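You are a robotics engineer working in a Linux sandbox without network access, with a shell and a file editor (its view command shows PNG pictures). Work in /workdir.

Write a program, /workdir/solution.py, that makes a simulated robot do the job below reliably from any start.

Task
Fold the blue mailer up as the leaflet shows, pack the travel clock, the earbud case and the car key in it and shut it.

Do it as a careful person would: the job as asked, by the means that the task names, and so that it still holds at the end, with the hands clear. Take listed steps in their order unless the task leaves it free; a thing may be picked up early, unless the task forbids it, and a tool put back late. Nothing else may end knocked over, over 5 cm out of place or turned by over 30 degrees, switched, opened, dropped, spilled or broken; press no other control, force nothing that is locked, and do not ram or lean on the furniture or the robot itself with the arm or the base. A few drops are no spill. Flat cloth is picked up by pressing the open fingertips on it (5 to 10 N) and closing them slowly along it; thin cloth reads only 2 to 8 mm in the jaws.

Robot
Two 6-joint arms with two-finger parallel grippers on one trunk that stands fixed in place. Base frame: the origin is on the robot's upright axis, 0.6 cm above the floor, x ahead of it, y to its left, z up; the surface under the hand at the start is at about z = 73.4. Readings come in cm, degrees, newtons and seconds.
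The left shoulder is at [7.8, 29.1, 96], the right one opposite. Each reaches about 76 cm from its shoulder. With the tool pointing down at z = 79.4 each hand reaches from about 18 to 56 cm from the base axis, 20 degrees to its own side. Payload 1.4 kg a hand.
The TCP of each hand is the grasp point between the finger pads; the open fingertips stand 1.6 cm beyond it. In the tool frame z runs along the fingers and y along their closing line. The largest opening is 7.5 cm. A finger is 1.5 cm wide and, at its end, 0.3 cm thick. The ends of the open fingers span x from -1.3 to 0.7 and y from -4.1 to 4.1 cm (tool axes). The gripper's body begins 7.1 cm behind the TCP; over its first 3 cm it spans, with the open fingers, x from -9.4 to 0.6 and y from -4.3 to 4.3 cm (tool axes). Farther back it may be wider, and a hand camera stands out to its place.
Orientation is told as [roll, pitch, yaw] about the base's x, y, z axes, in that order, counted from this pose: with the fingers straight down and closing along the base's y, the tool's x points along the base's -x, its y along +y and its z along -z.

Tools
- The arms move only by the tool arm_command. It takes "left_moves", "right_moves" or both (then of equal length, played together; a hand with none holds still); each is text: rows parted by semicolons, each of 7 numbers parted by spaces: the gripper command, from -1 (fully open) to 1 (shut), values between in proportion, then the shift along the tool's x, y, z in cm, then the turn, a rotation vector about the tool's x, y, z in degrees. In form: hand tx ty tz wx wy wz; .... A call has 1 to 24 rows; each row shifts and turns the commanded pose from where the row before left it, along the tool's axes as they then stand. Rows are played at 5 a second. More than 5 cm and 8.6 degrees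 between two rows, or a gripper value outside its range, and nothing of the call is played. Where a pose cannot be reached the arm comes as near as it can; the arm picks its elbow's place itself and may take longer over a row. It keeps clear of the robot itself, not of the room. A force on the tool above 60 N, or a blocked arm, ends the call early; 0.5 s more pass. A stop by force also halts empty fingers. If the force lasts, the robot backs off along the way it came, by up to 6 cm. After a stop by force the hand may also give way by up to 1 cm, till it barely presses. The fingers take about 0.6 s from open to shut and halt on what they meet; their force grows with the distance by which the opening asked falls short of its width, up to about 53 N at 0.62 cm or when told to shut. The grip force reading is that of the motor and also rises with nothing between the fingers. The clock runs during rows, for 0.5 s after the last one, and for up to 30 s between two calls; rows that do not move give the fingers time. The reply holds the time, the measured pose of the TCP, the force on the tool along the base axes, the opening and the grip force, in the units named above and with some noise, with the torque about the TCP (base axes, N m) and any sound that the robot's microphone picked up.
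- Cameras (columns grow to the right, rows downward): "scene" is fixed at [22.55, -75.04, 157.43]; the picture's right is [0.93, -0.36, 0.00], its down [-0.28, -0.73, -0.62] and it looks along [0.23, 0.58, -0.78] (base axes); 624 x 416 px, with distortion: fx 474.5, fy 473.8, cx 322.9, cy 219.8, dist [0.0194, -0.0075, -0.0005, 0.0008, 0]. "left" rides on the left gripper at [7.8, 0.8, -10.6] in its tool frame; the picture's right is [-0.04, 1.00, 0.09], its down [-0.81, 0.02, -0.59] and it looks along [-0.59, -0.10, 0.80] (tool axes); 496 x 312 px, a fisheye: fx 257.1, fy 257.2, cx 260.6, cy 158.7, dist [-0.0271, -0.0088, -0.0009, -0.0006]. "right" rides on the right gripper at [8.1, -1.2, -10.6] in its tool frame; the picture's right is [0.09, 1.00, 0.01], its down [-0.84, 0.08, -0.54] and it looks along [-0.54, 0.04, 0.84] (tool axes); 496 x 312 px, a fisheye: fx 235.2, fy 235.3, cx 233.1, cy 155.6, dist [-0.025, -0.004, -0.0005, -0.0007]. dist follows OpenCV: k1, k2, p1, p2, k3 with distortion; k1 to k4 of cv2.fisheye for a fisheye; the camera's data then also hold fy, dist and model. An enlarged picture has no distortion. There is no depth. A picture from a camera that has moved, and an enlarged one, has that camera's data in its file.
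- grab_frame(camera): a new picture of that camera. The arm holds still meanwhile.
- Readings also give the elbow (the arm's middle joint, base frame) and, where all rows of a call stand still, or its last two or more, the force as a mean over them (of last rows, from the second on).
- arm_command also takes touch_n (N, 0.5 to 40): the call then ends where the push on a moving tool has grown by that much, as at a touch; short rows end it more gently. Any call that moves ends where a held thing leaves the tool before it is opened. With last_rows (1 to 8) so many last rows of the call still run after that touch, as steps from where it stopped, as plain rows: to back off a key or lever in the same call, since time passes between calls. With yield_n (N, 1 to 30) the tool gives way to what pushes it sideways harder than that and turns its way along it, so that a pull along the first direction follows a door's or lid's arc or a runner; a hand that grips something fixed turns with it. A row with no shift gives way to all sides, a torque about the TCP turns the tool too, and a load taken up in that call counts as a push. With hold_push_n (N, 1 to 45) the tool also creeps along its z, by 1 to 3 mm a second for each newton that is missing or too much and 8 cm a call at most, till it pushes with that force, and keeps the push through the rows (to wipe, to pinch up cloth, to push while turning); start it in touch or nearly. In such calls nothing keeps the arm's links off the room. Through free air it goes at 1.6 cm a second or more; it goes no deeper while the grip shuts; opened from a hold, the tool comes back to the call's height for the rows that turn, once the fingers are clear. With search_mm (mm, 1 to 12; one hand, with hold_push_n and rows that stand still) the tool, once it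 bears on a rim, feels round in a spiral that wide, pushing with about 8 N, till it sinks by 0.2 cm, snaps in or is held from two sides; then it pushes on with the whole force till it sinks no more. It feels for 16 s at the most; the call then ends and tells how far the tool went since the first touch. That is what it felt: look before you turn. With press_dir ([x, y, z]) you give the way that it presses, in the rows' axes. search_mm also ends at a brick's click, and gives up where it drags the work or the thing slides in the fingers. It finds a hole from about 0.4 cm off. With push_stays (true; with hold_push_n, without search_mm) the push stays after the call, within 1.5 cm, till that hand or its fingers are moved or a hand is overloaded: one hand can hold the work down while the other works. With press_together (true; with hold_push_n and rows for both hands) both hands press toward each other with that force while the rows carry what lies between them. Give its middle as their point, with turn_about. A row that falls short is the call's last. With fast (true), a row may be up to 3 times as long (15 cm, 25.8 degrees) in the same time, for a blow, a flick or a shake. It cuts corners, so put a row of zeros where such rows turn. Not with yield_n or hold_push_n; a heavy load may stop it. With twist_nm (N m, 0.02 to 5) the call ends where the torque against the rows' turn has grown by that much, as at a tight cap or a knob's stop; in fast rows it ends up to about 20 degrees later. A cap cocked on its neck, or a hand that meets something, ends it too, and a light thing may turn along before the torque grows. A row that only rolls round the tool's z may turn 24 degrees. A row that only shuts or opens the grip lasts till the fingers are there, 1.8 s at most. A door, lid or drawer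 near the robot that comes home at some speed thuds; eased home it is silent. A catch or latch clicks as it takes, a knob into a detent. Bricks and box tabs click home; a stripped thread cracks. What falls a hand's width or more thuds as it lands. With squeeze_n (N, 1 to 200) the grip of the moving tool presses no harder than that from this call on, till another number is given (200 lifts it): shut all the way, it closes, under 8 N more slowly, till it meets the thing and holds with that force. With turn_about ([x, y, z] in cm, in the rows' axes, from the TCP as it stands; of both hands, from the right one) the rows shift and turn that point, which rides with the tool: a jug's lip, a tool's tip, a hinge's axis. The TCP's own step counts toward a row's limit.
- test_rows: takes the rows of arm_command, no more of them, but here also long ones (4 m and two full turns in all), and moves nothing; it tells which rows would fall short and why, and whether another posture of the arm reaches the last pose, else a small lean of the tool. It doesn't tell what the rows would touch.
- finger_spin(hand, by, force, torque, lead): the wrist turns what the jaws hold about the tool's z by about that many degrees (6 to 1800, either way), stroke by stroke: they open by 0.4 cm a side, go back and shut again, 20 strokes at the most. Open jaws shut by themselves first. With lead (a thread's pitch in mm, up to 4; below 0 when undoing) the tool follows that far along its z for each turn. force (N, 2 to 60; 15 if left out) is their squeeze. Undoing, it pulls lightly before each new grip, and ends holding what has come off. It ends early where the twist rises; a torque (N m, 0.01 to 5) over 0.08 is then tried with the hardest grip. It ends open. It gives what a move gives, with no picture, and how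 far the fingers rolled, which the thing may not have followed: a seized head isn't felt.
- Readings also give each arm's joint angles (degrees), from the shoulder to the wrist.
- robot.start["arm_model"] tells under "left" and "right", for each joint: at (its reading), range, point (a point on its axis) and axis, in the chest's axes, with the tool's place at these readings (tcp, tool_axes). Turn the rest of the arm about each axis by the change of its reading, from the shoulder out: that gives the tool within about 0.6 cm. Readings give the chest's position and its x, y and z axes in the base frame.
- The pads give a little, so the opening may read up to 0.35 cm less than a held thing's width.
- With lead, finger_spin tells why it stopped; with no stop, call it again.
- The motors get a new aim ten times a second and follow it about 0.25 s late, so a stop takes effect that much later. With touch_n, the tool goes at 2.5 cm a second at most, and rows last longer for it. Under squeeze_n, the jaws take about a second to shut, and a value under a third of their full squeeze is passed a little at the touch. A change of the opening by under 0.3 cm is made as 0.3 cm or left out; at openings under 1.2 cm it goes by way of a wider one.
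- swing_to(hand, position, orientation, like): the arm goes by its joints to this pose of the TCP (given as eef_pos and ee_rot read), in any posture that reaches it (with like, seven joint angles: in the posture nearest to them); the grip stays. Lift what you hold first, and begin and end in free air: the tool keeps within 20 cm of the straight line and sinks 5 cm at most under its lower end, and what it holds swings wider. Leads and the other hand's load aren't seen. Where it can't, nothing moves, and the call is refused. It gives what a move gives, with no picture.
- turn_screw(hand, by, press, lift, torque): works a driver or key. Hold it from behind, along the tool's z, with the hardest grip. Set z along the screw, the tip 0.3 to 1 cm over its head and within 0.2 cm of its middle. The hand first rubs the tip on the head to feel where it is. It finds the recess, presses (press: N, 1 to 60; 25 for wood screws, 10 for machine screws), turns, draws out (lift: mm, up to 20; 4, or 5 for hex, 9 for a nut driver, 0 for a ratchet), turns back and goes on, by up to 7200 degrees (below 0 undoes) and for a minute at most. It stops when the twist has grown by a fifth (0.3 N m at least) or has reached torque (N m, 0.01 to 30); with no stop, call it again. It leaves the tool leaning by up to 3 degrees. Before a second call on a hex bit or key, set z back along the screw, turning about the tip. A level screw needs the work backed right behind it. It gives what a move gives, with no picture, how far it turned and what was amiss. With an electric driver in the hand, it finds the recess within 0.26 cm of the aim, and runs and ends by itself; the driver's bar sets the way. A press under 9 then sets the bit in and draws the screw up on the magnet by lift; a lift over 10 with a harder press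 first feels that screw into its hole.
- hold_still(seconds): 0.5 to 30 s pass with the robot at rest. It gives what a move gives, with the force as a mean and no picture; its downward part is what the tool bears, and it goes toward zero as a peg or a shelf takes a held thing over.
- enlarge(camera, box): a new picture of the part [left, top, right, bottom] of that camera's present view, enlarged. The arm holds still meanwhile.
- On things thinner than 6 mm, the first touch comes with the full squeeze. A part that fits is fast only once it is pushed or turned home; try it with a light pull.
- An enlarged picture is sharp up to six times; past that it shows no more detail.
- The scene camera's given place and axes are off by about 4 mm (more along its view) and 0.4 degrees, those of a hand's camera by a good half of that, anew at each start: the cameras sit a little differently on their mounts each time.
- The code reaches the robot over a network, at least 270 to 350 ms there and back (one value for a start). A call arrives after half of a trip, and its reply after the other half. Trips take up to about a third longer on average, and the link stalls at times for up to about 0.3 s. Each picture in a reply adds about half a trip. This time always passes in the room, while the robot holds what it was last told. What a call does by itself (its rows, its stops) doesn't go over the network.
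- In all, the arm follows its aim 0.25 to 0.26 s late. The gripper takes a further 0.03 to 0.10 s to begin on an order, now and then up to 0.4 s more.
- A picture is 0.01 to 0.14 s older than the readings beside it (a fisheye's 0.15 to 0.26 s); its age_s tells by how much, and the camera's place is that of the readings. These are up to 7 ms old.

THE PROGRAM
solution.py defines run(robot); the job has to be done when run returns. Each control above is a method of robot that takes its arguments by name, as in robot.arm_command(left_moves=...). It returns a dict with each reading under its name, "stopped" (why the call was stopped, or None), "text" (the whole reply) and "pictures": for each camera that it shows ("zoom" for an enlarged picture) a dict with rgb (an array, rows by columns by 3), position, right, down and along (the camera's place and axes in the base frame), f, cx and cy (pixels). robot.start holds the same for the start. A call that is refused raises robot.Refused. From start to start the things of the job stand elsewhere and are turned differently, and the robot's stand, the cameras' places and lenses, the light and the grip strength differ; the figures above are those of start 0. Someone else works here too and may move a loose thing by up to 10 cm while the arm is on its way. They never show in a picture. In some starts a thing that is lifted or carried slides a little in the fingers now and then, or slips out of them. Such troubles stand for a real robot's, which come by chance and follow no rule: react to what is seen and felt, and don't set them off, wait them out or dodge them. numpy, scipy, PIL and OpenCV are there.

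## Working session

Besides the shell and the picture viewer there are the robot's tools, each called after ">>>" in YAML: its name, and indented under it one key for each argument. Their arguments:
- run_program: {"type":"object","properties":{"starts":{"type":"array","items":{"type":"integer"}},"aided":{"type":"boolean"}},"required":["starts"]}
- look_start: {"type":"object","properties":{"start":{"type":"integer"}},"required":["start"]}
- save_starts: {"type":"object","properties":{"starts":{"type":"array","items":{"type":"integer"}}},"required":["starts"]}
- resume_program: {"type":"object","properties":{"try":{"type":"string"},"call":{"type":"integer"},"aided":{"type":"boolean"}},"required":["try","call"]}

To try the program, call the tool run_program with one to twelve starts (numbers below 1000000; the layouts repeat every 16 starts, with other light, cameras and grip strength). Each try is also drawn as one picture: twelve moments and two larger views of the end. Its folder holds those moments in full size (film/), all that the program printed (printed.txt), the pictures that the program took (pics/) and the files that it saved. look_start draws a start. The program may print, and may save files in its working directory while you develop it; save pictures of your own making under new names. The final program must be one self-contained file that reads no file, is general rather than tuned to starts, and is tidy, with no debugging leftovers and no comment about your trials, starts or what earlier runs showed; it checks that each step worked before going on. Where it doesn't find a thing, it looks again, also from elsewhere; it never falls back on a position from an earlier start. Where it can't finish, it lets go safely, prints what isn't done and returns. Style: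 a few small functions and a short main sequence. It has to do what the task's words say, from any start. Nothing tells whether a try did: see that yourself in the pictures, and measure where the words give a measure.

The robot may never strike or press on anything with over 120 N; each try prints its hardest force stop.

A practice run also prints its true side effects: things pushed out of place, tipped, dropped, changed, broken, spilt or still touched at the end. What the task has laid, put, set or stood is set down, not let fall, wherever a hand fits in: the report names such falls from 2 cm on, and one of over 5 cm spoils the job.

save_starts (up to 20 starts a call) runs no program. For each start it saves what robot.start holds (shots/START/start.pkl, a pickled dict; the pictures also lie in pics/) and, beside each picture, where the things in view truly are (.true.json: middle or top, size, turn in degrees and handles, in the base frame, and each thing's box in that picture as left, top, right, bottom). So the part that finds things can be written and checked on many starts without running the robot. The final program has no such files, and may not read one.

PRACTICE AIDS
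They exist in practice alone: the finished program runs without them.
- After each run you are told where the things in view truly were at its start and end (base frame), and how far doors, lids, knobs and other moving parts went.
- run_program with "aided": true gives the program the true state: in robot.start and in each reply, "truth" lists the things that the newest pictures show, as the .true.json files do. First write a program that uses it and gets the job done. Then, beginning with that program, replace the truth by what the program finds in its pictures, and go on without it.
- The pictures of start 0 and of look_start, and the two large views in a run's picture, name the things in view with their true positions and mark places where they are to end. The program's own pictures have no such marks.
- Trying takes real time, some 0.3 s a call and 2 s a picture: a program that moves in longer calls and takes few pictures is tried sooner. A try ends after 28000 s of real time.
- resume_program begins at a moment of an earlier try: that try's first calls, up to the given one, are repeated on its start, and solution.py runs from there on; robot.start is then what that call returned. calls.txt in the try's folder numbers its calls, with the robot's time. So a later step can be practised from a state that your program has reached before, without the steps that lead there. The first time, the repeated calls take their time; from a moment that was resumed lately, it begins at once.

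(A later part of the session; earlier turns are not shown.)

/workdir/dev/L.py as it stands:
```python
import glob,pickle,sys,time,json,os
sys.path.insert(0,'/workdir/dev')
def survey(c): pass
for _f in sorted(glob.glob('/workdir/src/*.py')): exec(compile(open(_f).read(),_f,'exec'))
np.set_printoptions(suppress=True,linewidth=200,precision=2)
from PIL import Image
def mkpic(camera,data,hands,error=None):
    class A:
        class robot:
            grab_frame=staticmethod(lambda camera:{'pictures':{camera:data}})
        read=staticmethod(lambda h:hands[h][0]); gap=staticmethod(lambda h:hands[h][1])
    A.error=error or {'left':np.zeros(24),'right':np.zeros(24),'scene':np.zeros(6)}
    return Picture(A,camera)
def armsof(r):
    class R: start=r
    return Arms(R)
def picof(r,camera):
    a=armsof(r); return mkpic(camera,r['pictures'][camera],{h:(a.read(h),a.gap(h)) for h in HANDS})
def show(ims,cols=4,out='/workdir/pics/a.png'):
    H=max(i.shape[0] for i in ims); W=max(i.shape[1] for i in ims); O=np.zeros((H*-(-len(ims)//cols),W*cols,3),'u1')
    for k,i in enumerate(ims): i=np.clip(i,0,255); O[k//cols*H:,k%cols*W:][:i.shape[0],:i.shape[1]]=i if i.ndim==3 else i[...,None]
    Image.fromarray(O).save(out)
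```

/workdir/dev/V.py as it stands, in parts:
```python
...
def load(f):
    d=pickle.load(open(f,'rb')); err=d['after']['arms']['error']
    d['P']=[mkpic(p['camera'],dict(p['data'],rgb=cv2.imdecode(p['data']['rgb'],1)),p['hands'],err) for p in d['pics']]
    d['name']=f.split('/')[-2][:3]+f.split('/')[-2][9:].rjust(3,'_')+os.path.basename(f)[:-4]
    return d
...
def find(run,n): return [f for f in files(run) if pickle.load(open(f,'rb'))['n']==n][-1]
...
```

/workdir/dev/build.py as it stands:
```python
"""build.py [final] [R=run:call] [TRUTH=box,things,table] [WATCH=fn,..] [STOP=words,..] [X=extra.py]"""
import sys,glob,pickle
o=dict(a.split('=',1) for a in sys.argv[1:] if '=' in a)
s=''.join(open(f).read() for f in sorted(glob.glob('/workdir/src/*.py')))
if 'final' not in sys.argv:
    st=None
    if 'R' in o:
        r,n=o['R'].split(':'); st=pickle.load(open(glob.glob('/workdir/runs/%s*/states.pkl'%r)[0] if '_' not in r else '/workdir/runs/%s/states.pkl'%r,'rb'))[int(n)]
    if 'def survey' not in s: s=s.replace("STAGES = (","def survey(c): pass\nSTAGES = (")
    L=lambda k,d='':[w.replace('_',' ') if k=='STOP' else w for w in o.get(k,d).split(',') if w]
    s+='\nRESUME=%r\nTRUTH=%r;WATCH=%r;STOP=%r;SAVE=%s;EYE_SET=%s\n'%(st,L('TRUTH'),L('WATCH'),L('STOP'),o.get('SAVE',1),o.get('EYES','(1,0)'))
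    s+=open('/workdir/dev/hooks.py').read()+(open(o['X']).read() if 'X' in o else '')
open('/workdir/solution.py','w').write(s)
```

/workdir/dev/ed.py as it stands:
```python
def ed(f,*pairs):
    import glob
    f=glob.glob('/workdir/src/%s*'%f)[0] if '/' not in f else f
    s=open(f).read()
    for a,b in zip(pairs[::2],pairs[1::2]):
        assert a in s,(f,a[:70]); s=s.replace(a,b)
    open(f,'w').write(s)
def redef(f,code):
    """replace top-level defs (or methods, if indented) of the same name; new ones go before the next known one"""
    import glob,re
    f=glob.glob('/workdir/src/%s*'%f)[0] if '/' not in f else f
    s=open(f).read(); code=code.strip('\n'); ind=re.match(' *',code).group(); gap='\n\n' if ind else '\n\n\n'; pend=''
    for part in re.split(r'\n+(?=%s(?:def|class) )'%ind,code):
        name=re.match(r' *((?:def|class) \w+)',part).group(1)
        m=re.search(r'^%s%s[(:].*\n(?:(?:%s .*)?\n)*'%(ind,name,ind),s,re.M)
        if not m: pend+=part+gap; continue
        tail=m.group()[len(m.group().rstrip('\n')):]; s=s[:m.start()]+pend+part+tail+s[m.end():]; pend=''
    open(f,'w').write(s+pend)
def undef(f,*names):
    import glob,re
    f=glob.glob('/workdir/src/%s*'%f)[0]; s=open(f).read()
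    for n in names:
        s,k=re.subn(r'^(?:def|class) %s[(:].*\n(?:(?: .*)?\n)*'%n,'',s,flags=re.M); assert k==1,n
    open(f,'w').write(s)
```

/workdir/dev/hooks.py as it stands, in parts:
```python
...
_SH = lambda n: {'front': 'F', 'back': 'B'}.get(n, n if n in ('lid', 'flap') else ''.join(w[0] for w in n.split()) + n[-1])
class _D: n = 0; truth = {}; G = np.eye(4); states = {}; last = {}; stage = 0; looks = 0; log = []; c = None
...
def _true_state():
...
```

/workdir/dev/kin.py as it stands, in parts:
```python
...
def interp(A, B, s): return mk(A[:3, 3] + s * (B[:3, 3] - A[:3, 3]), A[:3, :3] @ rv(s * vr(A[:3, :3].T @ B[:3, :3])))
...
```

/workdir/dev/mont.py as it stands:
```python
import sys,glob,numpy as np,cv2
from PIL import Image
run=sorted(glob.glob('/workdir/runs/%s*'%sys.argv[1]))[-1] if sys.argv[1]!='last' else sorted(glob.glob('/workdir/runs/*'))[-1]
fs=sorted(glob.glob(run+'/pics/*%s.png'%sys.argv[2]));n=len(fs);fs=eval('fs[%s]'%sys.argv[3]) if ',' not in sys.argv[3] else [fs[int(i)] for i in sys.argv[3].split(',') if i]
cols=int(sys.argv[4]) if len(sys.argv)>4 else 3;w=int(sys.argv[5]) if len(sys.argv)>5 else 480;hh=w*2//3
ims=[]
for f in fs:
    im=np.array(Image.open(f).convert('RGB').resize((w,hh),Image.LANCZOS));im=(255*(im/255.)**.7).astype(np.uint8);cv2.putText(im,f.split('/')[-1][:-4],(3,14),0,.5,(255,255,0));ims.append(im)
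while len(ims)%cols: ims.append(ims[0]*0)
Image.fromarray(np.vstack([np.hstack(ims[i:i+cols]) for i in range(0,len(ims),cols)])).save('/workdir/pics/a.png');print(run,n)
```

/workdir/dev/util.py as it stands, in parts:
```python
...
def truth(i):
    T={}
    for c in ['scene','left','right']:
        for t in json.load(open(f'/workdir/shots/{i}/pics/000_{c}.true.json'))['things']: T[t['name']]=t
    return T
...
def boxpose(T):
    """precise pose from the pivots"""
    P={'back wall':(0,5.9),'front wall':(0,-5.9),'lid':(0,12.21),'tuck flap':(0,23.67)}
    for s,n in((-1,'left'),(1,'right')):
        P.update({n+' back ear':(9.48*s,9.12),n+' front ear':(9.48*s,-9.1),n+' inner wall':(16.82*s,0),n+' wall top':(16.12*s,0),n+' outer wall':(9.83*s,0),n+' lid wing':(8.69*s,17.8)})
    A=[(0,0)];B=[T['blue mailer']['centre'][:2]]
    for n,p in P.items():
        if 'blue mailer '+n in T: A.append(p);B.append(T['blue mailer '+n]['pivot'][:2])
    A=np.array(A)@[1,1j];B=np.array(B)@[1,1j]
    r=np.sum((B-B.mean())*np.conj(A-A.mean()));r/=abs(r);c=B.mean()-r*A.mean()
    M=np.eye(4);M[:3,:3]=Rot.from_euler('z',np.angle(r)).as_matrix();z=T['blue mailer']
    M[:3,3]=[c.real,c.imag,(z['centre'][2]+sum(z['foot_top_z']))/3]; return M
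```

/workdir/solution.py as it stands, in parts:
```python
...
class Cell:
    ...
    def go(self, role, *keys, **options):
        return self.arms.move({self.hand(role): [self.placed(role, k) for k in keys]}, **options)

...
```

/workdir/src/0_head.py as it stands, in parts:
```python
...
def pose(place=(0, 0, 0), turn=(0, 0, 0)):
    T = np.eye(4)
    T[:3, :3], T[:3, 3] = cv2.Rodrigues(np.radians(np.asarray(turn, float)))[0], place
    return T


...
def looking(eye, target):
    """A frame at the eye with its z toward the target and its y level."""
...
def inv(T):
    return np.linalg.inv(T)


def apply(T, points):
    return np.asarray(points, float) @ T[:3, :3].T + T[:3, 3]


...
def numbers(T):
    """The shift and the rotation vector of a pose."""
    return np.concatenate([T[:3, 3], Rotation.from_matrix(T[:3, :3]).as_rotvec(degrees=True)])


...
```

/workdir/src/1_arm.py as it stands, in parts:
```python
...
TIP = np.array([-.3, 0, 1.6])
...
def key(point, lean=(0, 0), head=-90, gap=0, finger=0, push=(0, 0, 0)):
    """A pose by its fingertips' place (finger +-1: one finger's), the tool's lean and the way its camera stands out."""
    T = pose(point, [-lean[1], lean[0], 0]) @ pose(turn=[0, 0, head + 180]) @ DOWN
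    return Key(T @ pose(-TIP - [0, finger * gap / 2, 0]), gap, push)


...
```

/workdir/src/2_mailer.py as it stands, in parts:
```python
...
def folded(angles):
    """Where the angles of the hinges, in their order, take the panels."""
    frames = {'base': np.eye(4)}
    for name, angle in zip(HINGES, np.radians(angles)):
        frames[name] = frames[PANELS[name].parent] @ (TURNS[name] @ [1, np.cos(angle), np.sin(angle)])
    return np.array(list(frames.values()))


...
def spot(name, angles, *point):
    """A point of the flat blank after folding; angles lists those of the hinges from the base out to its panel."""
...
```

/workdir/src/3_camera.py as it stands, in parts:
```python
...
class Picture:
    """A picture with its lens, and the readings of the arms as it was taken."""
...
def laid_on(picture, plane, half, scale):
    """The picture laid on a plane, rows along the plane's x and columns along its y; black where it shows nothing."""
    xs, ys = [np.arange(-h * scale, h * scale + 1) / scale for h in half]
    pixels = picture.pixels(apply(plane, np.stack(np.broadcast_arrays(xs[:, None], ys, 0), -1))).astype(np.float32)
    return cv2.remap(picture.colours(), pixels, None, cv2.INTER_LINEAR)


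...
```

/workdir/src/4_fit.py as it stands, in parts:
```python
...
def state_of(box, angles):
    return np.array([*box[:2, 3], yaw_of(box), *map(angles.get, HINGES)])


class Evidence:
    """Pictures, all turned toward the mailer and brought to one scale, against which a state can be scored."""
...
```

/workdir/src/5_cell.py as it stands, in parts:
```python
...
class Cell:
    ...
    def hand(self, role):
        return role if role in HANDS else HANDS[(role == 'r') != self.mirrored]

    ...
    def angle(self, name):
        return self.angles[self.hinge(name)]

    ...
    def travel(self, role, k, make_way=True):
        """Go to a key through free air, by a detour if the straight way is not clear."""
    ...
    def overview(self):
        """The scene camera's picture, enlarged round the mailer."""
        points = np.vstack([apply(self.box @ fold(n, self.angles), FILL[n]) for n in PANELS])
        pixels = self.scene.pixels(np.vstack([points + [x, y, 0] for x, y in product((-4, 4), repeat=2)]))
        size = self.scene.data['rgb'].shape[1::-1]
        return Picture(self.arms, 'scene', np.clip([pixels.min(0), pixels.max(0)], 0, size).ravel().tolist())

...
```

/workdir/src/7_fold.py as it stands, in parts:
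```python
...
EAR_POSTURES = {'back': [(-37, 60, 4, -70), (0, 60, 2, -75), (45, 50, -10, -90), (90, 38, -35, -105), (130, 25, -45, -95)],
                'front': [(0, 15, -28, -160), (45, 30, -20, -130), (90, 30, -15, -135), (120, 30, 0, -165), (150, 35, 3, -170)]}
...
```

```bash
cd /workdir/dev && cat > vs.py <<'EOF'
from V import *
S={}
for f in sorted(glob.glob('/tmp/vb_%s_*.pkl'%sys.argv[1]),key=os.path.getmtime): S.update(pickle.load(open(f,'rb')))
ims=[]; cols=0
for a in sys.argv[2:]:
    n=int(a.rstrip('etr')); d=load(find(sys.argv[1],n)); b=d['after']; s=S.get(n) if n in S and 't' not in a else state_of(b['box'],b['angles']); mid=apply((d['before'] or b)['box'],[0,3,5]); ev=Evidence(d['P'],mid,b['level'])
    fr=pose([*s[:2],b['level']],[0,0,s[2]])@folded(s[3:]); row=[]
    for p,lens,bl,ed in zip(d['P'],ev.lenses,ev.blue,ev.edges):
        T=looking(p.pose[:3,3],mid); im=np.clip(laid_on(p,T@pose([0,0,np.linalg.norm(mid-T[:3,3])]),[ev.HALF]*2,ev.SCALE)*1.4,0,255).astype('u1')
        if 'e' in a: im=np.clip(np.dstack([np.abs(ed)*200+70*(bl<0)*-bl,np.abs(ed)*200,np.abs(ed)*200+120*(bl>0)*bl]),0,255).astype('u1').copy()
        elif 'r' not in a:
            for F,R in zip(fr,RINGS): q=apply(lens,apply(F,R)); cv2.polylines(im,[np.int32(q[:,:2]/np.maximum(q[:,2:],3)*16)],True,(255,255,0),1,cv2.LINE_AA,4)
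        row.append(im[50:370,50:350])
    ims.append(row); cols=max(cols,len(row))
show([i for r in ims for i in (r+[r[0]*0]*cols)[:cols]],cols if cols>3 else 2*cols)
EOF
python3 vs.py 067 338 378 378e 541 541e
```

```text
(no output)
```

View /workdir/pics/a.png

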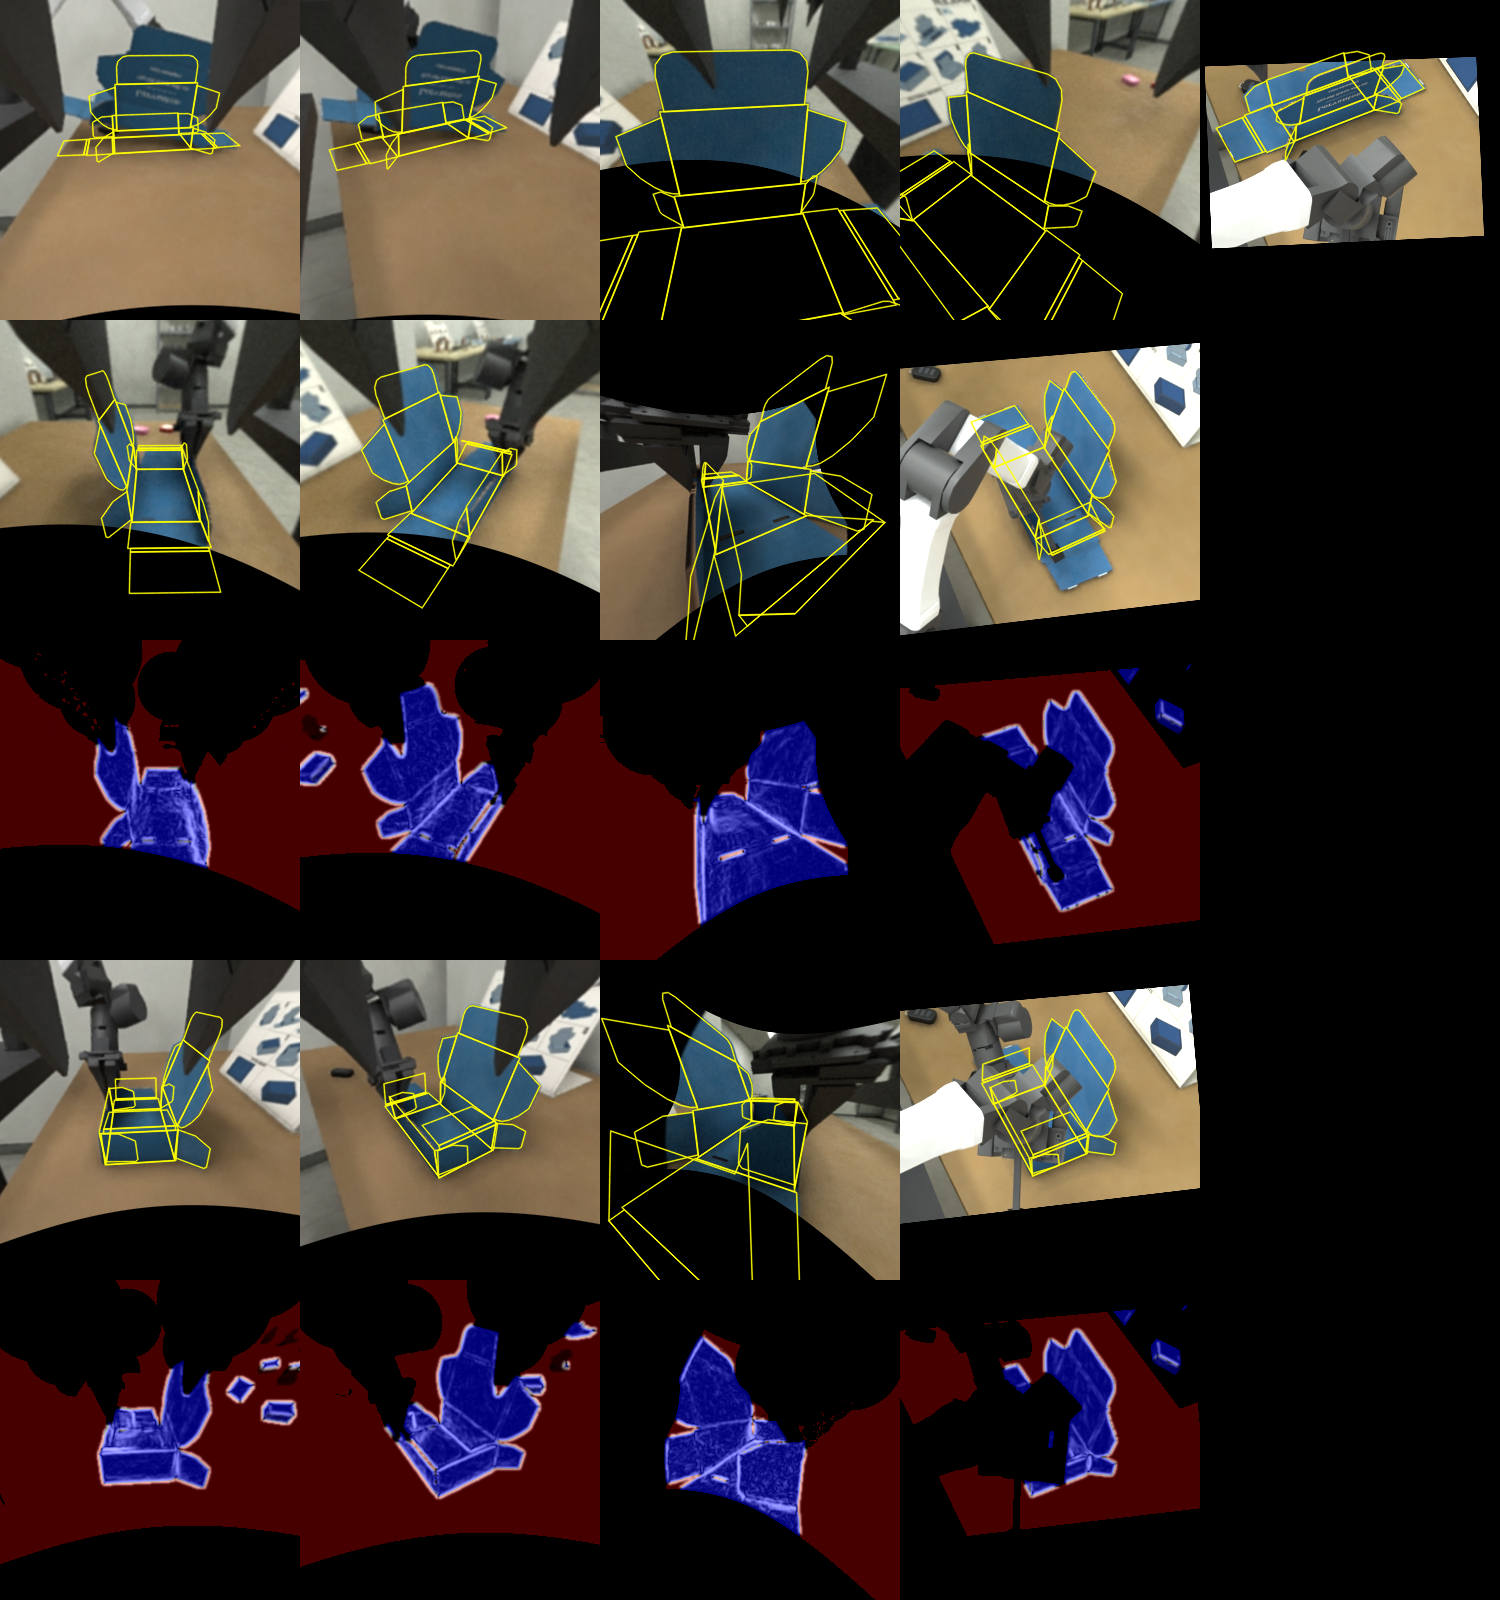

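```bash
cd /workdir/dev && python3 - <<'EOF'
from ed import *
ed('/workdir/dev/V.py',"    d['name']=","    if not d['tag'].startswith(('cal','survey','close')): d['P']=[p for p in d['P'] if not d['after']['held'].get(p.camera)]\n    d['name']=")
EOF
export OMP_NUM_THREADS=1 OPENBLAS_NUM_THREADS=1; python3 vb.py 067 2: | awk 'length($0)>42'; python3 vb.py 064_start9,066;  python3 vb.py 064_start14
```

```text
353 raise front wa 1s [0.1 0.1 0.6] w+=6(0)
450 lift side flap 1s [ 0.1 -0.   0.5] i-:14
464 raise side wal 1s [-0.2 -0.  -0.1] be+:-46
499 raise side wal 1s [-0.1 -0.2 -0.2] fe+=86(80)
508 set back wall  1s [-0.  -0.1  0.1] fe+=90(80) i+=-5(2)
541 lock side wall 2s [ 1.  -0.1  0. ] F=78(89) B=90(84) fe+=99(80) be+=-30(-42) be-=-48(-62) o-=57(90) i-=136(179)
550 set back wall  1s [ 0.3 -0.3  0.1] B=95(89) lid=-18(-10) fe+=98(80) be+=-26(-42) w+=-6(0) be-:-63 i-=137(179)
560 lift side flap 2s [0.  0.  0.1] lid=-16(-10) i-=62(179)
569 lift side flap 1s [ 0.2  0.1 -0.5] lid=-18(-11) i-=68(179)
582 lift side flap 1s [ 0.3  0.2 -0.3] lid=-18(-11) o+=0(6) i+:32 i-=68(179)
596 raise side wal 1s [0.2 0.  0.1] lid=-18(-11) o+=0(6) i+=22(8) i-=62(179)
605 lift side flap 1s [ 0.1 -0.  -0. ] w-=-4(1) i-=68(179)
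618 lift side flap 1s [-0.   0.1  0.4] o+=2(7) w-=-4(1) i-=68(179)
632 raise side wal 1s [0.  0.  0.2] o+=2(7) i+=23(9) i-=68(179)
641 raise side wal 1s [-0.   0.1  0.2] w-=-4(1) i-=68(179)
652 raise side wal 1s [ 0.   0.  -0.1] w-=-4(1) i-=68(179)
679 lock side wall 1s [0.1 0.  0.3] fe+=82(90) i+=185(179) i-=68(179)
698 pack earbud ca 1s [0.1 0.1 0.4] i+=185(179) i-=68(179)
717 pack car key 1s [0.  0.1 0.4] be+=-75(-69) i+=185(179) i-=68(179)
739 pack travel cl 2s [-0.   0.   0.1] i+=185(179) i-=148(179)
748 fold lids wing 1s [0.1 0.1 0. ] fe+=83(90) i+=185(179) i-=148(179)
764 fold lids wing 1s [0.1 0.1 0.3] B=95(90) lid=-11(-2) flap=3(-3) fe+=82(90) i+=187(179) i-=150(179)
775 turn mailer to 1s [0.1 0.  0.6] lid=-12(-2) flap=2(-3) fe+=82(90) i+=187(179) i-=148(179)
790 turn mailer to 1s [-0.   0.1  0.5] B=96(90) lid=-12(-2) flap=2(-3) fe+=82(90) i+=187(179) i-=149(179)
799 fold lids wing 1s [ 0.  -0.1  0.7] B=96(90) lid=-12(-2) fe+=82(90) i-=138(179)
815 fold lids wing 1s [ 0.2 -0.1  0.8] B=98(91) lid=-8(2) flap=2(-4) fe+=82(90) i-=150(179)
831 fold lids wing 1s [ 0.4 -0.2  0.1] B=96(90) lid=-11(-2) flap=3(-3) fe+=83(90) i-=139(179)
844 crease lids fl 1s [ 1.  -0.2  1.1] F=82(90) B=92(82) lid=-9(2) flap:54 be+=-65(-58) be-:-49 i-=149(179)
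854 shut lid~ 1s [0.5 0.1 0.1] F=84(90) B=88(82) lid=-4(2) fe+=83(90) be+=-48(-58) i+=185(179) w-=102(95) i-=60(179)
885 shut lid~ 1s [0.1 0.  0.8] fe+=84(90) w+=98(90) i+=185(179) be-:-62 i-=125(179)
916 shut lid~ 1s [-0.1 -0.1  0.6] w+=98(89) i+=185(179) i-=124(179)
120 move earbud ca 1s [0.1 0.  0. ] 
138 move earbud ca 1s [ 0.  -0.1  0. ] 
157 move travel cl 1s [ 0. -0.  0.] 
171 slide blank in 1s [ 0.  -0.   0.1] 
184 slide blank in 1s [-0.  -0.   0.1] 
198 slide blank in 1s [ 0.  0. -0.] 
211 slide blank in 1s [-0.   0.1 -0.2] 
228 lift front wal 1s [ 0.  -0.  -0.1] 
245 lift front wal 1s [-0.  -0.  -0.1] 
262 lift front wal 1s [-0.  -0.  -0.1] 
279 lift front wal 1s [-0.  -0.  -0.1] 
284 raise back wal 1s [0.1 0.  0.6] 
299 raise back wal 1s [ 0.1 -0.1  0.4] 
318 crease back wa 1s [-0.1 -0.   0.2] lid=8(1)
337 crease back wa 1s [-0.2 -0.1  0.3] fe+=8(0)
351 crease back wa 1s [-0.2 -0.1  0.3] w+=6(0)
365 crease back wa 1s [-0.2 -0.2  0.3] w+=6(0)
rms [0.08 0.06 0.25]
122 move earbud ca 1s [0. 0. 0.] 
141 move travel cl 1s [0. 0. 0.] 
155 slide blank in 1s [0.1 0.  0. ] 
168 slide blank in 1s [ 0.1  0.  -0.1] 
185 lift front wal 1s [-0.   0.1 -0.1] 
202 lift front wal 1s [0.1 0.1 0.1] 
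219 lift front wal 1s [ 0.   0.1 -0.2] 
236 lift front wal 1s [ 0.1  0.1 -0.2] 
rms [0.06 0.05 0.1 ]
```

```bash
cd /workdir && grep -v "hold_front\|let_go\|face_robot\|carry\|pinch l" runs/067_start9/detail.txt | awk '/^#519/{f=1} f' | sed -e 's/lag \[[^]]*\]//' -e 's/  */ /g' | cut -c1-150 | grep -v "^#6[0-4]"
```

```text
#519 roll_side r tip [ 9.5 -1.5 2.9] F [-1.5, 1.1, 3.2] gap 0.87 | [ 0.1 0.1 0. -0.6] t0 B=83 be-=-61 fe-=90 i-=100 o-=90 t-=81
#521 roll_side r tip [9.4 2.9 2.4] F [-0.1, -0.1, 1.1] gap 1.67 | [ 0.1 0.1 0. -0.6] t0 B=83 be-=-61 fe-=90 i-=99 o-=90 t-=81
#523 roll_side r tip [9.4 2.9 2.4] F [0.6, 0.3, 1.1] gap 0.9 | [ 0.1 0.1 0. -0.2] t0 B=83 be-=-62 fe-=90 i-=100 o-=90 t-=81
#525 roll_side r tip [9.4 3.3 2.2] F [-6.1, 1.9, 11.0] gap 0.9 | [ 0.3 0.2 0. -0.7] t0 B=83 be-=-59 fe-=90 i-=100 o-=90 t-=81
#527 roll_side r tip [9.4 3.4 1.9] F [-7.9, 1.6, 18.0] gap 0.9 | [ 0.3 0.3 0. -0.9] t0 B=83 be-=-58 fe-=90 i-=99 o-=90 t-=81
#529 roll_side r tip [9.5 3.1 1.3] F [-2.8, 0.0, 26.4] gap 0.9 | [ 0.3 0.3 0. -1.1] t0 B=83 be-=-58 fe-=90 i-=98 o-=90 t-=82
#531 roll_side r tip [9.7 2.7 0.8] F [-3.3, 0.3, 27.5] gap 0.9 | [ 0.3 0.3 0. -1.1] t0 B=83 be-=-59 fe-=90 i-=96 o-=90 t-=85
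#533 roll_side r tip [9.7 2.6 0.6] F [2.2, -3.1, 32.8] gap 0.9 | [ 0.3 0.3 0. -1.1] t0 B=84 be-=-59 fe-=90 i-=92 o-=90 t-=88
#535 roll_side r tip [ 9.6 -1.5 8.7] F [-0.7, -0.2, -0.6] gap 3.01 | [ 0.2 0.4 0. -0.7] t0 B=84 be-=-62 fe-=90 i-=91 o-=90 t-=88
LOOK #541 (40.5 -0.2 -91) B=84 be-=-62 fe-=90 i-=91 o-=90 t-=88
STEP set back wall upright~
#544 nudge_back r tip [17.3 8.2 13.2] F [-1.5, -0.8, 0.4] gap 0.0 
LOOK #550 (40.2 0.1 -90) B=89
STEP lift side flap
LOOK #560 (40.2 0.1 -90) 
LOOK #569 (40.4 0.1 -90) be-=-68
#572 prise r tip [21.2 -1.6 1.3] F [0.0, 0.5, 0.5] gap 4.0 
#573 prise r tip [20.5 -1.5 0.1] F [1.8, -11.9, 6.0] gap 4.09 
#574 prise r tip [16.3 -1.1 5. ] F [0.4, -6.2, -2.8] gap 3.97 
#575 prise r tip [22.9 -1.5 9.2] F [0.1, 0.1, -0.8] gap 4.0 
LOOK #582 (40.6 0.2 -89) o+=6
STEP raise side wall
#585 pinch r tip [19.1 -1.5 2.8] F [0.5, -0.6, 0.1] gap 0.0 
LOOK #596 (40.6 0.2 -89) t+=7
STEP lift side flap
LOOK #605 (40.7 0.3 -90) 
LOOK #618 (40.9 0.5 -88) 
STEP raise side wall
LOOK #632 (40.9 0.5 -88) 
STEP raise side wall
LOOK #641 (41.2 0.5 -89) 
LOOK #652 (41.2 0.4 -88) fe+=84 o+=35
STEP lock side wall
#656 roll_side r tip [12. -1.2 8.5] F [-2.0, -2.3, 0.5] gap 4.5 | [-0. -0. 0. -0.] t0 be+=-59 fe+=89 i+=6 o+=86 t+=15
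#658 roll_side r tip [ 7.9 -1. 4.2] F [0.7, -0.5, 3.2] gap 4.5 | [-0. -0. 0. -0.] t0 be+=-68 fe+=89 i+=32 o+=88 t+=99
#661 roll_side r tip [ 9.5 -1. 3.3] F [-2.7, -2.1, 10.8] gap 0.87 | [ 0. 0.1 0. -0.2] t0 be+=-72 fe+=90 i+=107 o+=90 t+=73
#663 roll_side r tip [ 9.4 -1. 3.3] F [-1.9, -1.6, 10.7] gap 0.84 | [ 0. 0.1 0. -0.2] t0 be+=-72 fe+=90 i+=107 o+=90 t+=73
#665 roll_side r tip [9.5 2.8 2.4] F [0.7, -0.7, 1.1] gap 1.74 | [ 0. 0.1 0. -0.3] t0 be+=-69 fe+=90 i+=102 o+=90 t+=77
#667 roll_side r tip [9.4 2.9 2.3] F [-1.1, 0.1, 0.4] gap 0.9 | [ 0. 0.1 0. -0.3] t0 be+=-71 fe+=90 i+=102 o+=90 t+=79
#669 roll_side r tip [9.5 3.3 2.1] F [-5.1, -2.5, 10.5] gap 0.9 | [-0.1 0.3 0. 0.3] t0 be+=-71 fe+=90 i+=101 o+=90 t+=79
#671 roll_side r tip [9.4 3.3 1.9] F [-8.5, -1.8, 18.5] gap 0.9 | [-0.1 0.4 0. 0.3] t0 be+=-71 fe+=90 i+=100 o+=90 t+=80
#673 roll_side r tip [ 9.5 -1.6 8.7] F [0.6, 1.4, -0.7] gap 3.01 | [-0.1 0.4 0. 0.1] t0 be+=-69 fe+=90 i+=99 o+=90 t+=80
LOOK #679 (41.6 0.5 -88) be+=-69 fe+=90 i+=99 o+=90 t+=80
STEP pack earbud case
#682 pick_up left tip [-37.5 8. 4.7] F [-1.9, -1.2, -0.6] gap 7.5 
#683 pick_up left tip [-37.6 8. 0.8] F [-0.3, -0.9, 1.7] gap 7.5 
#684 pick_up left tip [-37.6 8. 0.8] F [-0.3, -0.1, 0.3] gap 4.5 
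#685 pick_up left tip [-37.6 7.9 9.5] F [1.1, 0.2, -2.1] gap 4.5 
#687 set_down left tip [-3.6 0. 1.2] F [0.4, -0.1, -0.1] gap 4.5 
#688 set_down left tip [-3.7 -0.1 1. ] F [0.9, -1.1, -0.8] gap 5.27 
#689 set_down left tip [-3.6 0.1 11.5] F [0.1, -0.3, -1.2] gap 5.27 
LOOK #698 (41.5 0.5 -88) case[-3.5 -0.1 1.3] y90 t0
STEP pack car key
#701 pick_up right tip [ 40.7 -14.2 4.7] F [-0.5, 0.0, 1.3] gap 7.5 
#702 pick_up right tip [ 40.7 -14.2 0.6] F [0.0, 0.6, 1.2] gap 7.5 
#703 pick_up right tip [ 40.8 -14.2 0.6] F [0.1, -0.2, 0.7] gap 3.53 
#704 pick_up right tip [ 40.8 -14.2 9.4] F [0.7, 0.7, -2.3] gap 3.53 
#706 set_down right tip [ 3.9 -0.3 1. ] F [-0.4, -1.1, 0.6] gap 3.53 
#707 set_down right tip [ 3.9 -0.3 0.9] F [-1.7, -1.0, -0.8] gap 4.34 
#708 set_down right tip [ 3.8 -0.2 11.2] F [0.8, 0.6, -1.5] gap 4.34 
LOOK #717 (41.5 0.5 -88) case[-3.5 -0.1 1.3] y90 t0 key[ 3.9 -0.3 1. ] y88 t0
STEP pack travel clock
#719 pack left tip [ 0.5 -0.1 1.1] F [-0.4, -1.0, 0.3] gap 0.0 
#720 pack left tip [0.5 0. 9.9] F [0.3, -0.4, -0.3] gap 4.99 
#723 pick_up left tip [-41.5 -2.2 4.7] F [-1.5, 1.2, 1.4] gap 7.28 
#724 pick_up left tip [-41.4 -2.2 0.7] F [-0.2, 0.1, 0.4] gap 7.28 
#725 pick_up left tip [-41.3 -2.1 0.7] F [0.8, 0.6, 0.1] gap 5.12 
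#726 pick_up left tip [-41.3 -2.2 9.5] F [0.9, -0.5, -1.0] gap 5.12 
#728 set_down left tip [ 0.4 -0.1 1.2] F [-0.4, 0.4, 0.6] gap 5.12 
#729 set_down left tip [ 0.4 -0.1 1.2] F [-1.0, 0.1, 0.1] gap 5.92 
#730 set_down left tip [ 0.3 -0.2 11.4] F [0.5, 0.0, 0.1] gap 5.92 
LOOK #739 (41.5 0.6 -88) case[-5.4 -0. 1.3] y86 t0 key[6.2 0.1 1. ] y101 t0 lock[ 0.7 -0.4 1.1] y90 t0
STEP fold lids wing
LOOK #748 (41.8 0.6 -89) 
#753 fold_wing r tip [ 5.6 5.8 13.7] F [-2.9, -6.0, -1.0] gap 2.23 | [-0.4 0.4 0. 3.1] t0 flap=-4 lid=-2 w+=147
#755 fold_wing r tip [ 6. 6.2 14. ] F [-1.2, -3.0, -1.7] gap 0.65 | [-0.2 0.2 0.1 1.9] t1 flap=-4 lid=-4 w+=172
#757 fold_wing r tip [11.6 7.2 18.1] F [1.2, 0.3, -0.6] gap 3.04 | [-0.2 0.2 0. 1.6] t0 flap=-3 lid=-2 w+=95
LOOK #764 (42.0 0.8 -87) flap=-3 lid=-2 w+=95
STEP turn mailer to robot
LOOK #775 (42.0 0.9 -88) 
LOOK #790 (40.1 0.1 -90) 
STEP fold lids wing~
LOOK #799 (40.3 0.1 -90) 
#804 fold_wing r tip [ 5.3 6. 14.2] F [-1.0, 1.0, -0.1] gap 2.36 | [-0. -0.3 0.1 1.1] t1 be-=-71 lid=8 w-=17
#806 fold_wing r tip [ 5.7 6.3 14.7] F [0.0, -0.4, 1.1] gap 0.0 | [-0. -0.3 0. 1.1] t0 be-=-71 lid=2 w-=11
#808 fold_wing r tip [11.8 7.3 18.1] F [-0.5, 0.8, -0.6] gap 3.01 | [-0. -0.3 0. 1.2] t0 B=91 be+=-71 lid=2 w-=11
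LOOK #815 (40.0 0.1 -89) lid=2 w-=11
STEP fold lids wing~
#820 fold_wing r tip [ 5.6 5.8 13.9] F [-1.3, 5.3, -1.2] gap 2.45 | [ 0.5 0.6 0. -3.8] t0 be-=-71 lid=-2 w-=145
#822 fold_wing r tip [ 5.9 6. 14.2] F [-1.9, 5.3, -3.4] gap 0.53 | [ 0.2 0.2 0.2 -1. ] t1 be-=-71 lid=-3 w-=172
#824 fold_wing r tip [11.7 7.3 18. ] F [0.7, -0.2, -0.2] gap 3.01 | [ 0.3 0.2 0. -1.4] t0 w-=95
LOOK #831 (40.2 -0.2 -90) lid=-2 w-=95
STEP crease lids flap~
#835 crease_flap r tip [ 5.3 7.2 20.4] F [-0.5, -0.6, -0.6] gap 0.22 
#836 crease_flap r tip [ 4.9 8.7 17.5] F [-9.2, 1.0, 11.0] gap 0.25 
#837 crease_flap r tip [12.3 4.8 19.4] F [-0.8, -0.4, -0.9] gap 3.01 
LOOK #844 (40.5 -0.2 -91) B=82 be+=-58 lid=2
STEP shut lid~
LOOK #854 (40.5 -0.2 -91) flap=52
#857 shut l tip [1.8 7.6 3.8] F [4.5, -1.3, 5.5] gap 0.0 | [-2.7 -2. 0. 5.8] t0 be+=-61 be-=-58
#860 shut r tip [-0.4 -4.1 12.3] F [-0.7, -0.2, 3.8] gap 6.91 | [-2.7 -2. 0. 5.7] t0 B=84 be+=-62 flap=72 lid=53
#862 shut r tip [ 0.2 -3.4 10.1] F [-1.6, -1.0, 2.5] gap 4.9 | [-2.8 -1.9 0. 4.7] t0 B=84 be+=-63 flap=112 lid=65
#864 shut l tip [1.8 7.4 3.7] F [4.4, -2.0, 3.9] gap 0.0 | [-2.8 -1.9 0. 4.3] t0 B=84 be+=-64 flap=112 lid=65
#866 shut r tip [ 0.1 -2.9 10.5] F [-2.3, -1.8, 1.4] gap 4.9 | [-2.8 -1.9 0. 4.3] t0 B=84 be+=-64 flap=119 lid=58
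#868 shut r tip [-0.2 -2.3 9.4] F [0.0, 1.0, 3.0] gap 4.59 | [-2.8 -1.9 0. 4.1] t0 B=84 be+=-64 flap=130 lid=56
#870 shut r tip [-0.7 -2.4 9.2] F [1.6, 2.0, 8.1] gap 6.97 | [-2.8 -2. 0. 4.5] t0 B=84 be+=-65 flap=114 lid=57
#872 shut r tip [-0.7 -4.7 6.6] F [2.3, 0.9, 3.2] gap 7.07 | [-2.8 -2.7 0. 5.3] t0 B=85 be+=-66 flap=88 lid=90 w+=90
#874 shut r tip [ 0.1 -6. 11.9] F [-0.2, 1.1, -1.2] gap 7.1 | [-2.7 -3. 0. 5.7] t0 B=85 be+=-65 flap=75 lid=54 w+=90
#876 shut l tip [-6.5 9.6 4.9] F [-1.5, 0.4, -0.3] gap 0.0 | [-2.7 -3. 0. 6.9] t0 B=85 be+=-64 flap=74 lid=54 w+=90
LOOK #885 (37.6 2.6 -85) B=85 be+=-64 flap=73 lid=50 w+=90
STEP shut lid~
#888 shut l tip [1.5 7.4 3.4] F [4.8, -0.2, 3.4] gap 0.0 | [-2. -1.7 0. 0.4] t0 be+=-93 be-=-62
#891 shut r tip [-0. -4.2 12.1] F [-1.1, 0.9, 0.4] gap 6.91 | [-2. -1.8 0. 0.5] t0 be+=-93 lid=54
#893 shut r tip [ 0.8 -3.2 10. ] F [-2.7, 0.0, 1.6] gap 4.87 | [-2.4 -1.1 0. -3.8] t0 be+=-97 flap=108 lid=70
#895 shut l tip [1.6 7.2 3.5] F [1.0, -1.1, 1.8] gap 0.0 | [-2.4 -1.1 0. -3.8] t0 be+=-97 flap=108 lid=70
#897 shut r tip [ 0.3 -3. 10.3] F [-2.5, 0.8, -0.4] gap 4.87 | [-2.4 -1.1 0. -3.8] t0 be+=-97 flap=112 lid=66
#899 shut r tip [-0.3 -3. 8.7] F [-1.4, 0.6, 1.6] gap 4.59 | [-2.4 -1. 0. -3.9] t0 be+=-98 flap=124 lid=67
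#901 shut r tip [-0.4 -5.3 8. ] F [-1.0, 1.5, 2.2] gap 6.85 | [-2.5 -1.1 0. -4. ] t0 be+=-96 flap=93 lid=83
#903 shut r tip [-0.2 -5.9 6.4] F [-2.8, 2.1, 8.1] gap 6.82 | [-2.5 -1.1 0. -4. ] t0 B=89 be+=-98 flap=88 lid=92
#905 shut r tip [-0.1 -6.1 12.1] F [0.9, 0.3, -0.3] gap 6.85 | [-2.5 -1.1 0. -4. ] t0 B=89 be+=-98 flap=88 lid=92
#907 shut l tip [-6.6 9.5 5. ] F [-1.3, 0.4, -0.2] gap 0.0 | [-0.9 1.2 0. -7. ] t0 B=89 be+=-69 flap=89 lid=90
LOOK #916 (38.8 3.6 -93) B=89 be+=-69 flap=89 lid=90
```

```bash
cd /workdir/dev && cat >> hooks.py <<'EOF'
def peek(c, tag='', *cams):
    _D.since = _D.n; c.overview()
    for h in cams: Picture(c.arms, c.hand(h))
    t = _true_state(); r = c.arms.reply; m = [-1 if c.mirrored else 1, 1, 1]
    print(tag, numbers(inv(c.box) @ t['box'])[[0, 1, 2, 5]].round(1), ' '.join('%s=%.0f' % (_SH(n), a) for n, a in sorted(t['angles'].items()) if abs(a - _D.last.get(n, 0)) > 1.5),
          *[(ro, (m * apply(inv(c.box) @ c.arms.pose(c.hand(ro)), TIP)).round(1).tolist(), r[c.hand(ro) + '_ft_force'], r[c.hand(ro) + '_finger_gap']) for ro in 'r'])
EOF
cat > /tmp/x.py <<'EOF'
def main(c):
    wall='back'; name, postures = wall + ' ear+', np.array(EAR_POSTURES[wall])
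    def at(angle, off=0, away=0):
        *lean, head = [np.interp(angle, postures[:, 0], column) for column in postures.T[1:]]
        return key(spot(name, [87, angle], 13.9, 8.9 if wall == 'back' else -8.9, -.5 - off) + [away, 0, .6 * away], lean, head)
    start = min(70, c.angle(name)); print(start)
    c.travel('r', at(start, 1.5, 6)); peek(c,'a','r','l')
    c.go('r', at(start, 1.5,2)); peek(c,'b','r','l')
    c.go('r', at(start, 1.5)); peek(c,'b','r','l')
    for a in (start,-25,-10,10,40): c.go('r',at(a)); peek(c,a,'r','l')
EOF
python3 build.py TRUTH=box,things,table R=067_start9:378 X=/tmp/x.py
```

```text
(no output)
```

>>> resume_program:
  try: "067_start9"
  call: 378
  aided: true

```text
start 9: the program ran to its end; ended at 676 s after 32 calls; force stops 0; side effects: lp box front is still touched; picture: runs/068_start9/film.png
truly, at the start (base frame, cm): blue mailer middle [45.7, -8.9, 74.5], turned -32.0 degrees; travel clock middle [33.7, 18.9, 75.3], turned 125.0 degrees; blue mailer inside top [45.9, -8.6, 74.7], turned -32.0 degrees; earbud case middle [45.5, 25.3, 75.5], turned 83.0 degrees; car key middle [28.8, -40.8, 75.2], turned -50.0 degrees; blue mailer front wall middle [40.9, -16.5, 74.5], turned to 0.0 degrees (shut 90.0, open 0.0); blue mailer left front ear middle [30.7, -10.0, 74.5], turned to -0.0 degrees (shut 90.0, open 0.0); blue mailer left inner wall middle [28.9, 1.7, 74.5], turned to 0.0 degrees (shut 90.0, open 0.0); blue mailer left wall top middle [31.8, -0.1, 74.5], turned to 0.0 degrees (shut 90.0, open 0.0); blue mailer left outer wall middle [34.7, -2.0, 74.5], turned to -0.0 degrees (shut 90.0, open 0.0); blue mailer right front ear middle [51.2, -22.9, 74.5], turned to -0.0 degrees (shut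 90.0, open 0.0); blue mailer left back ear middle [40.2, 5.1, 74.5], turned to 0.0 degrees (shut 90.0, open 0.0); blue mailer right outer wall middle [56.7, -15.8, 74.5], turned to -0.0 degrees (shut 90.0, open 0.0); blue mailer left lid wing middle [46.0, 12.2, 74.5], turned to 0.0 degrees (shut 90.0, open 0.0); blue mailer back wall middle [50.6, -1.2, 74.5], turned to -0.0 degrees (shut 90.0, open 0.0); blue mailer right wall top middle [59.7, -17.7, 74.5], turned to 0.0 degrees (shut 90.0, open 0.0)
truly, at the end (base frame, cm): blue mailer middle [39.9, -0.1, 74.5], turned -91.0 degrees; travel clock middle [38.6, 41.6, 75.3], turned 110.0 degrees; blue mailer inside top [40.3, -0.1, 74.7], turned -91.0 degrees; earbud case middle [48.8, 38.1, 75.5], turned 114.0 degrees; car key middle [28.8, -40.9, 75.2], turned -50.0 degrees; blue mailer right outer wall middle [39.7, -13.1, 74.5], turned to 0.3 degrees (shut 90.0, open 0.0); blue mailer right wall top middle [39.7, -16.6, 74.6], turned to 0.8 degrees (shut 90.0, open 0.0); blue mailer front wall middle [34.0, 0.0, 77.7], turned to 89.7 degrees (shut 90.0, open 0.0); blue mailer right back ear middle [47.7, -11.6, 77.3], turned to -43.0 degrees (shut 90.0, open 0.0); blue mailer left front ear middle [34.2, 12.1, 77.6], turned to 1.1 degrees (shut 90.0, open 0.0); blue mailer right inner wall middle [39.6, -20.0, 74.7], turned to 0.9 degrees (shut 90.0, open 0.0); blue mailer right front ear middle [33.9, -12.1, 77.5], turned to 0.9 degrees (shut 90.0, open 0.0); blue mailer right lid wing middle [48.2, -11.3, 86.3], turned to 0.1 degrees (shut 90.0, open 0.0); blue mailer left outer wall middle [40.1, 12.9, 74.6], turned to 0.1 degrees (shut 90.0, open 0.0); blue mailer left wall top middle [40.1, 16.4, 74.6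], turned to 0.9 degrees (shut 90.0, open 0.0); blue mailer back wall middle [46.1, -0.2, 77.7], turned to 84.1 degrees (shut 90.0, open 0.0)
truly, parts that move: blue mailer front wall turns from 90 (shut) to 0 (open) degrees: 0 at the start, 0 to 89.7 on the way, 89.7 at the end; blue mailer left front ear turns from 90 (shut) to 0 (open) degrees: -0 at the start, -0.1 to 1.2 on the way, 1.1 at the end; blue mailer left inner wall turns from 90 (shut) to 0 (open) degrees: 0 at the start, -1.6 to 0.9 on the way, 0.9 at the end; blue mailer left wall top turns from 90 (shut) to 0 (open) degrees: 0 at the start, -1.5 to 0.9 on the way, 0.9 at the end; blue mailer left outer wall turns from 90 (shut) to 0 (open) degrees: -0 at the start, -1.4 to 0.8 on the way, 0.1 at the end; blue mailer right front ear turns from 90 (shut) to 0 (open) degrees: -0 at the start, -0 to 0.9 on the way, 0.9 at the end; blue mailer left back ear turns from 90 (shut) to 0 (open) degrees: 0 at the start, -77.9 to 0.1 on the way, -39.6 at the end; blue mailer right outer wall turns from 90 (shut) to 0 (open) degrees: -0 at the start, -0 to 2 on the way, 0.3 at the end
-40.1
a [-0.  -0.   0.   0.2] B=84 ('r', [17.6, 10.5, 6.3], [-3.5, 0.5, 0.6], 0.0)
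b [-0.  -0.   0.   0.2] B=84 ('r', [13.7, 10.6, 4.1], [1.2, -0.3, -0.2], 0.0)
b [-0.  -0.   0.   0.2] B=84 be+=-66 ('r', [11.7, 10.6, 3.0], [-0.5, 0.1, 1.6], 0.0)
-40.1 [-0.  -0.   0.   0.2] B=84 be+=-51 ('r', [12.5, 9.2, 2.7], [2.3, 0.2, -0.9], 0.0)
-25 [-0.  -0.   0.   0.2] B=84 be+=-43 ('r', [13.2, 8.3, 2.7], [2.0, -0.4, -1.2], 0.0)
-10 [-0.  -0.   0.   0.2] B=84 be+=-43 ('r', [13.6, 7.2, 2.9], [1.2, 0.1, -0.7], 0.0)
10 [-0.  -0.   0.   0.2] B=84 be+=-43 ('r', [13.8, 5.7, 3.0], [2.0, -0.2, 0.0], 0.0)
40 [-0.  -0.   0.   0.2] B=84 be+=-43 ('r', [13.2, 3.6, 3.2], [1.0, -0.6, 0.1], 0.0)
calls 410 cpu 1 clock 674.5
```

```bash
cd /workdir && python3 dev/mont.py last right 0:8 4 450
```

```text
/workdir/runs/068_start9 8
```

View /workdir/pics/a.png

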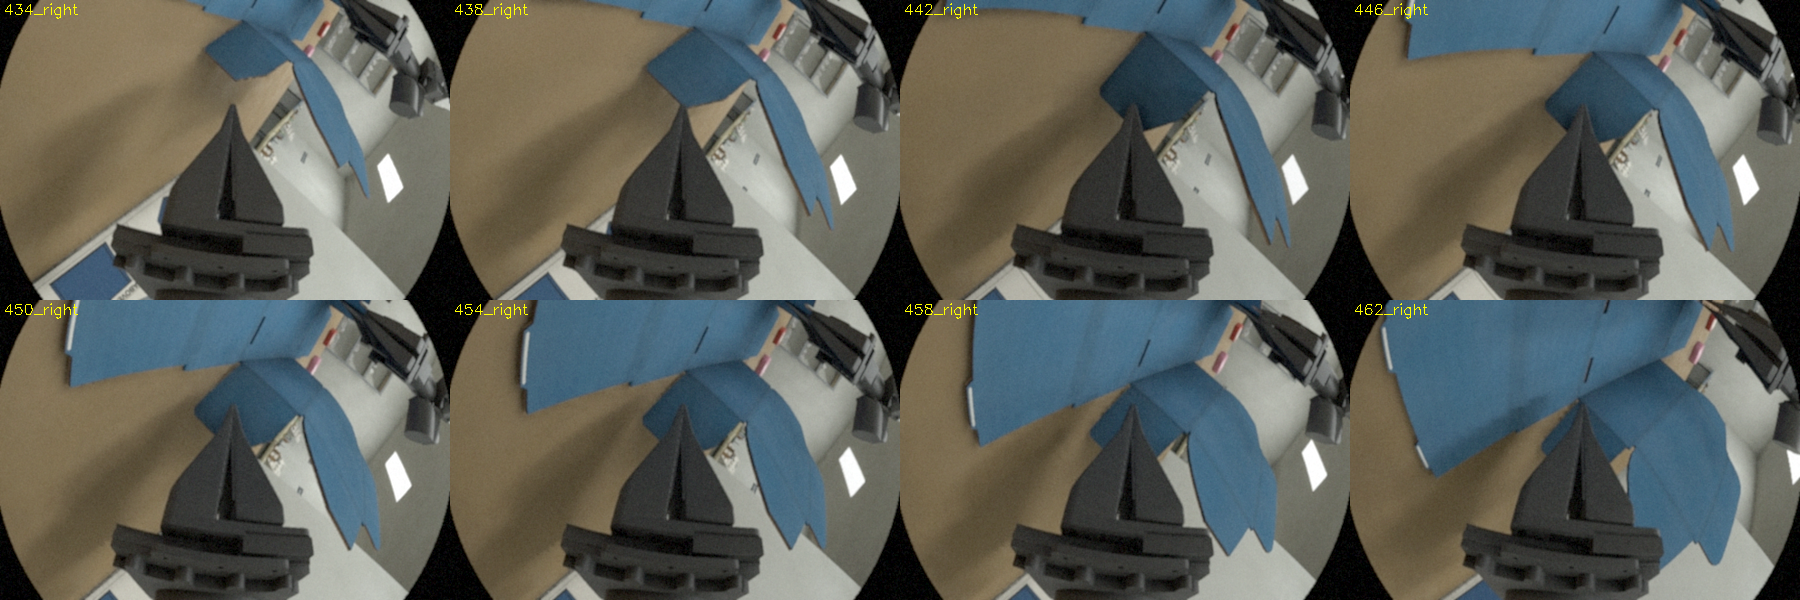

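```bash
cd /workdir/dev && cat > /tmp/t.py <<'EOF'
from V import *
import util as U
ims=[]
for i in range(16):
    s=U.start(i); T=U.truth(i); p=picof(s,'scene'); z=T['blue mailer']['foot_top_z'][0]
    im=np.clip(laid_on(p,pose([50,0,z]),(45,80),3)*1.2,0,255).astype('u1')[::-1,::-1].copy(); cv2.putText(im,str(i),(3,14),0,.5,(255,255,0)); cv2.rectangle(im,(240-54*3,135-12*3),(240+54*3,135+24*3),(255,255,0)); ims.append(im)
show(ims,4)
EOF
python3 - < /tmp/t.py
```

```text
(no output)
```

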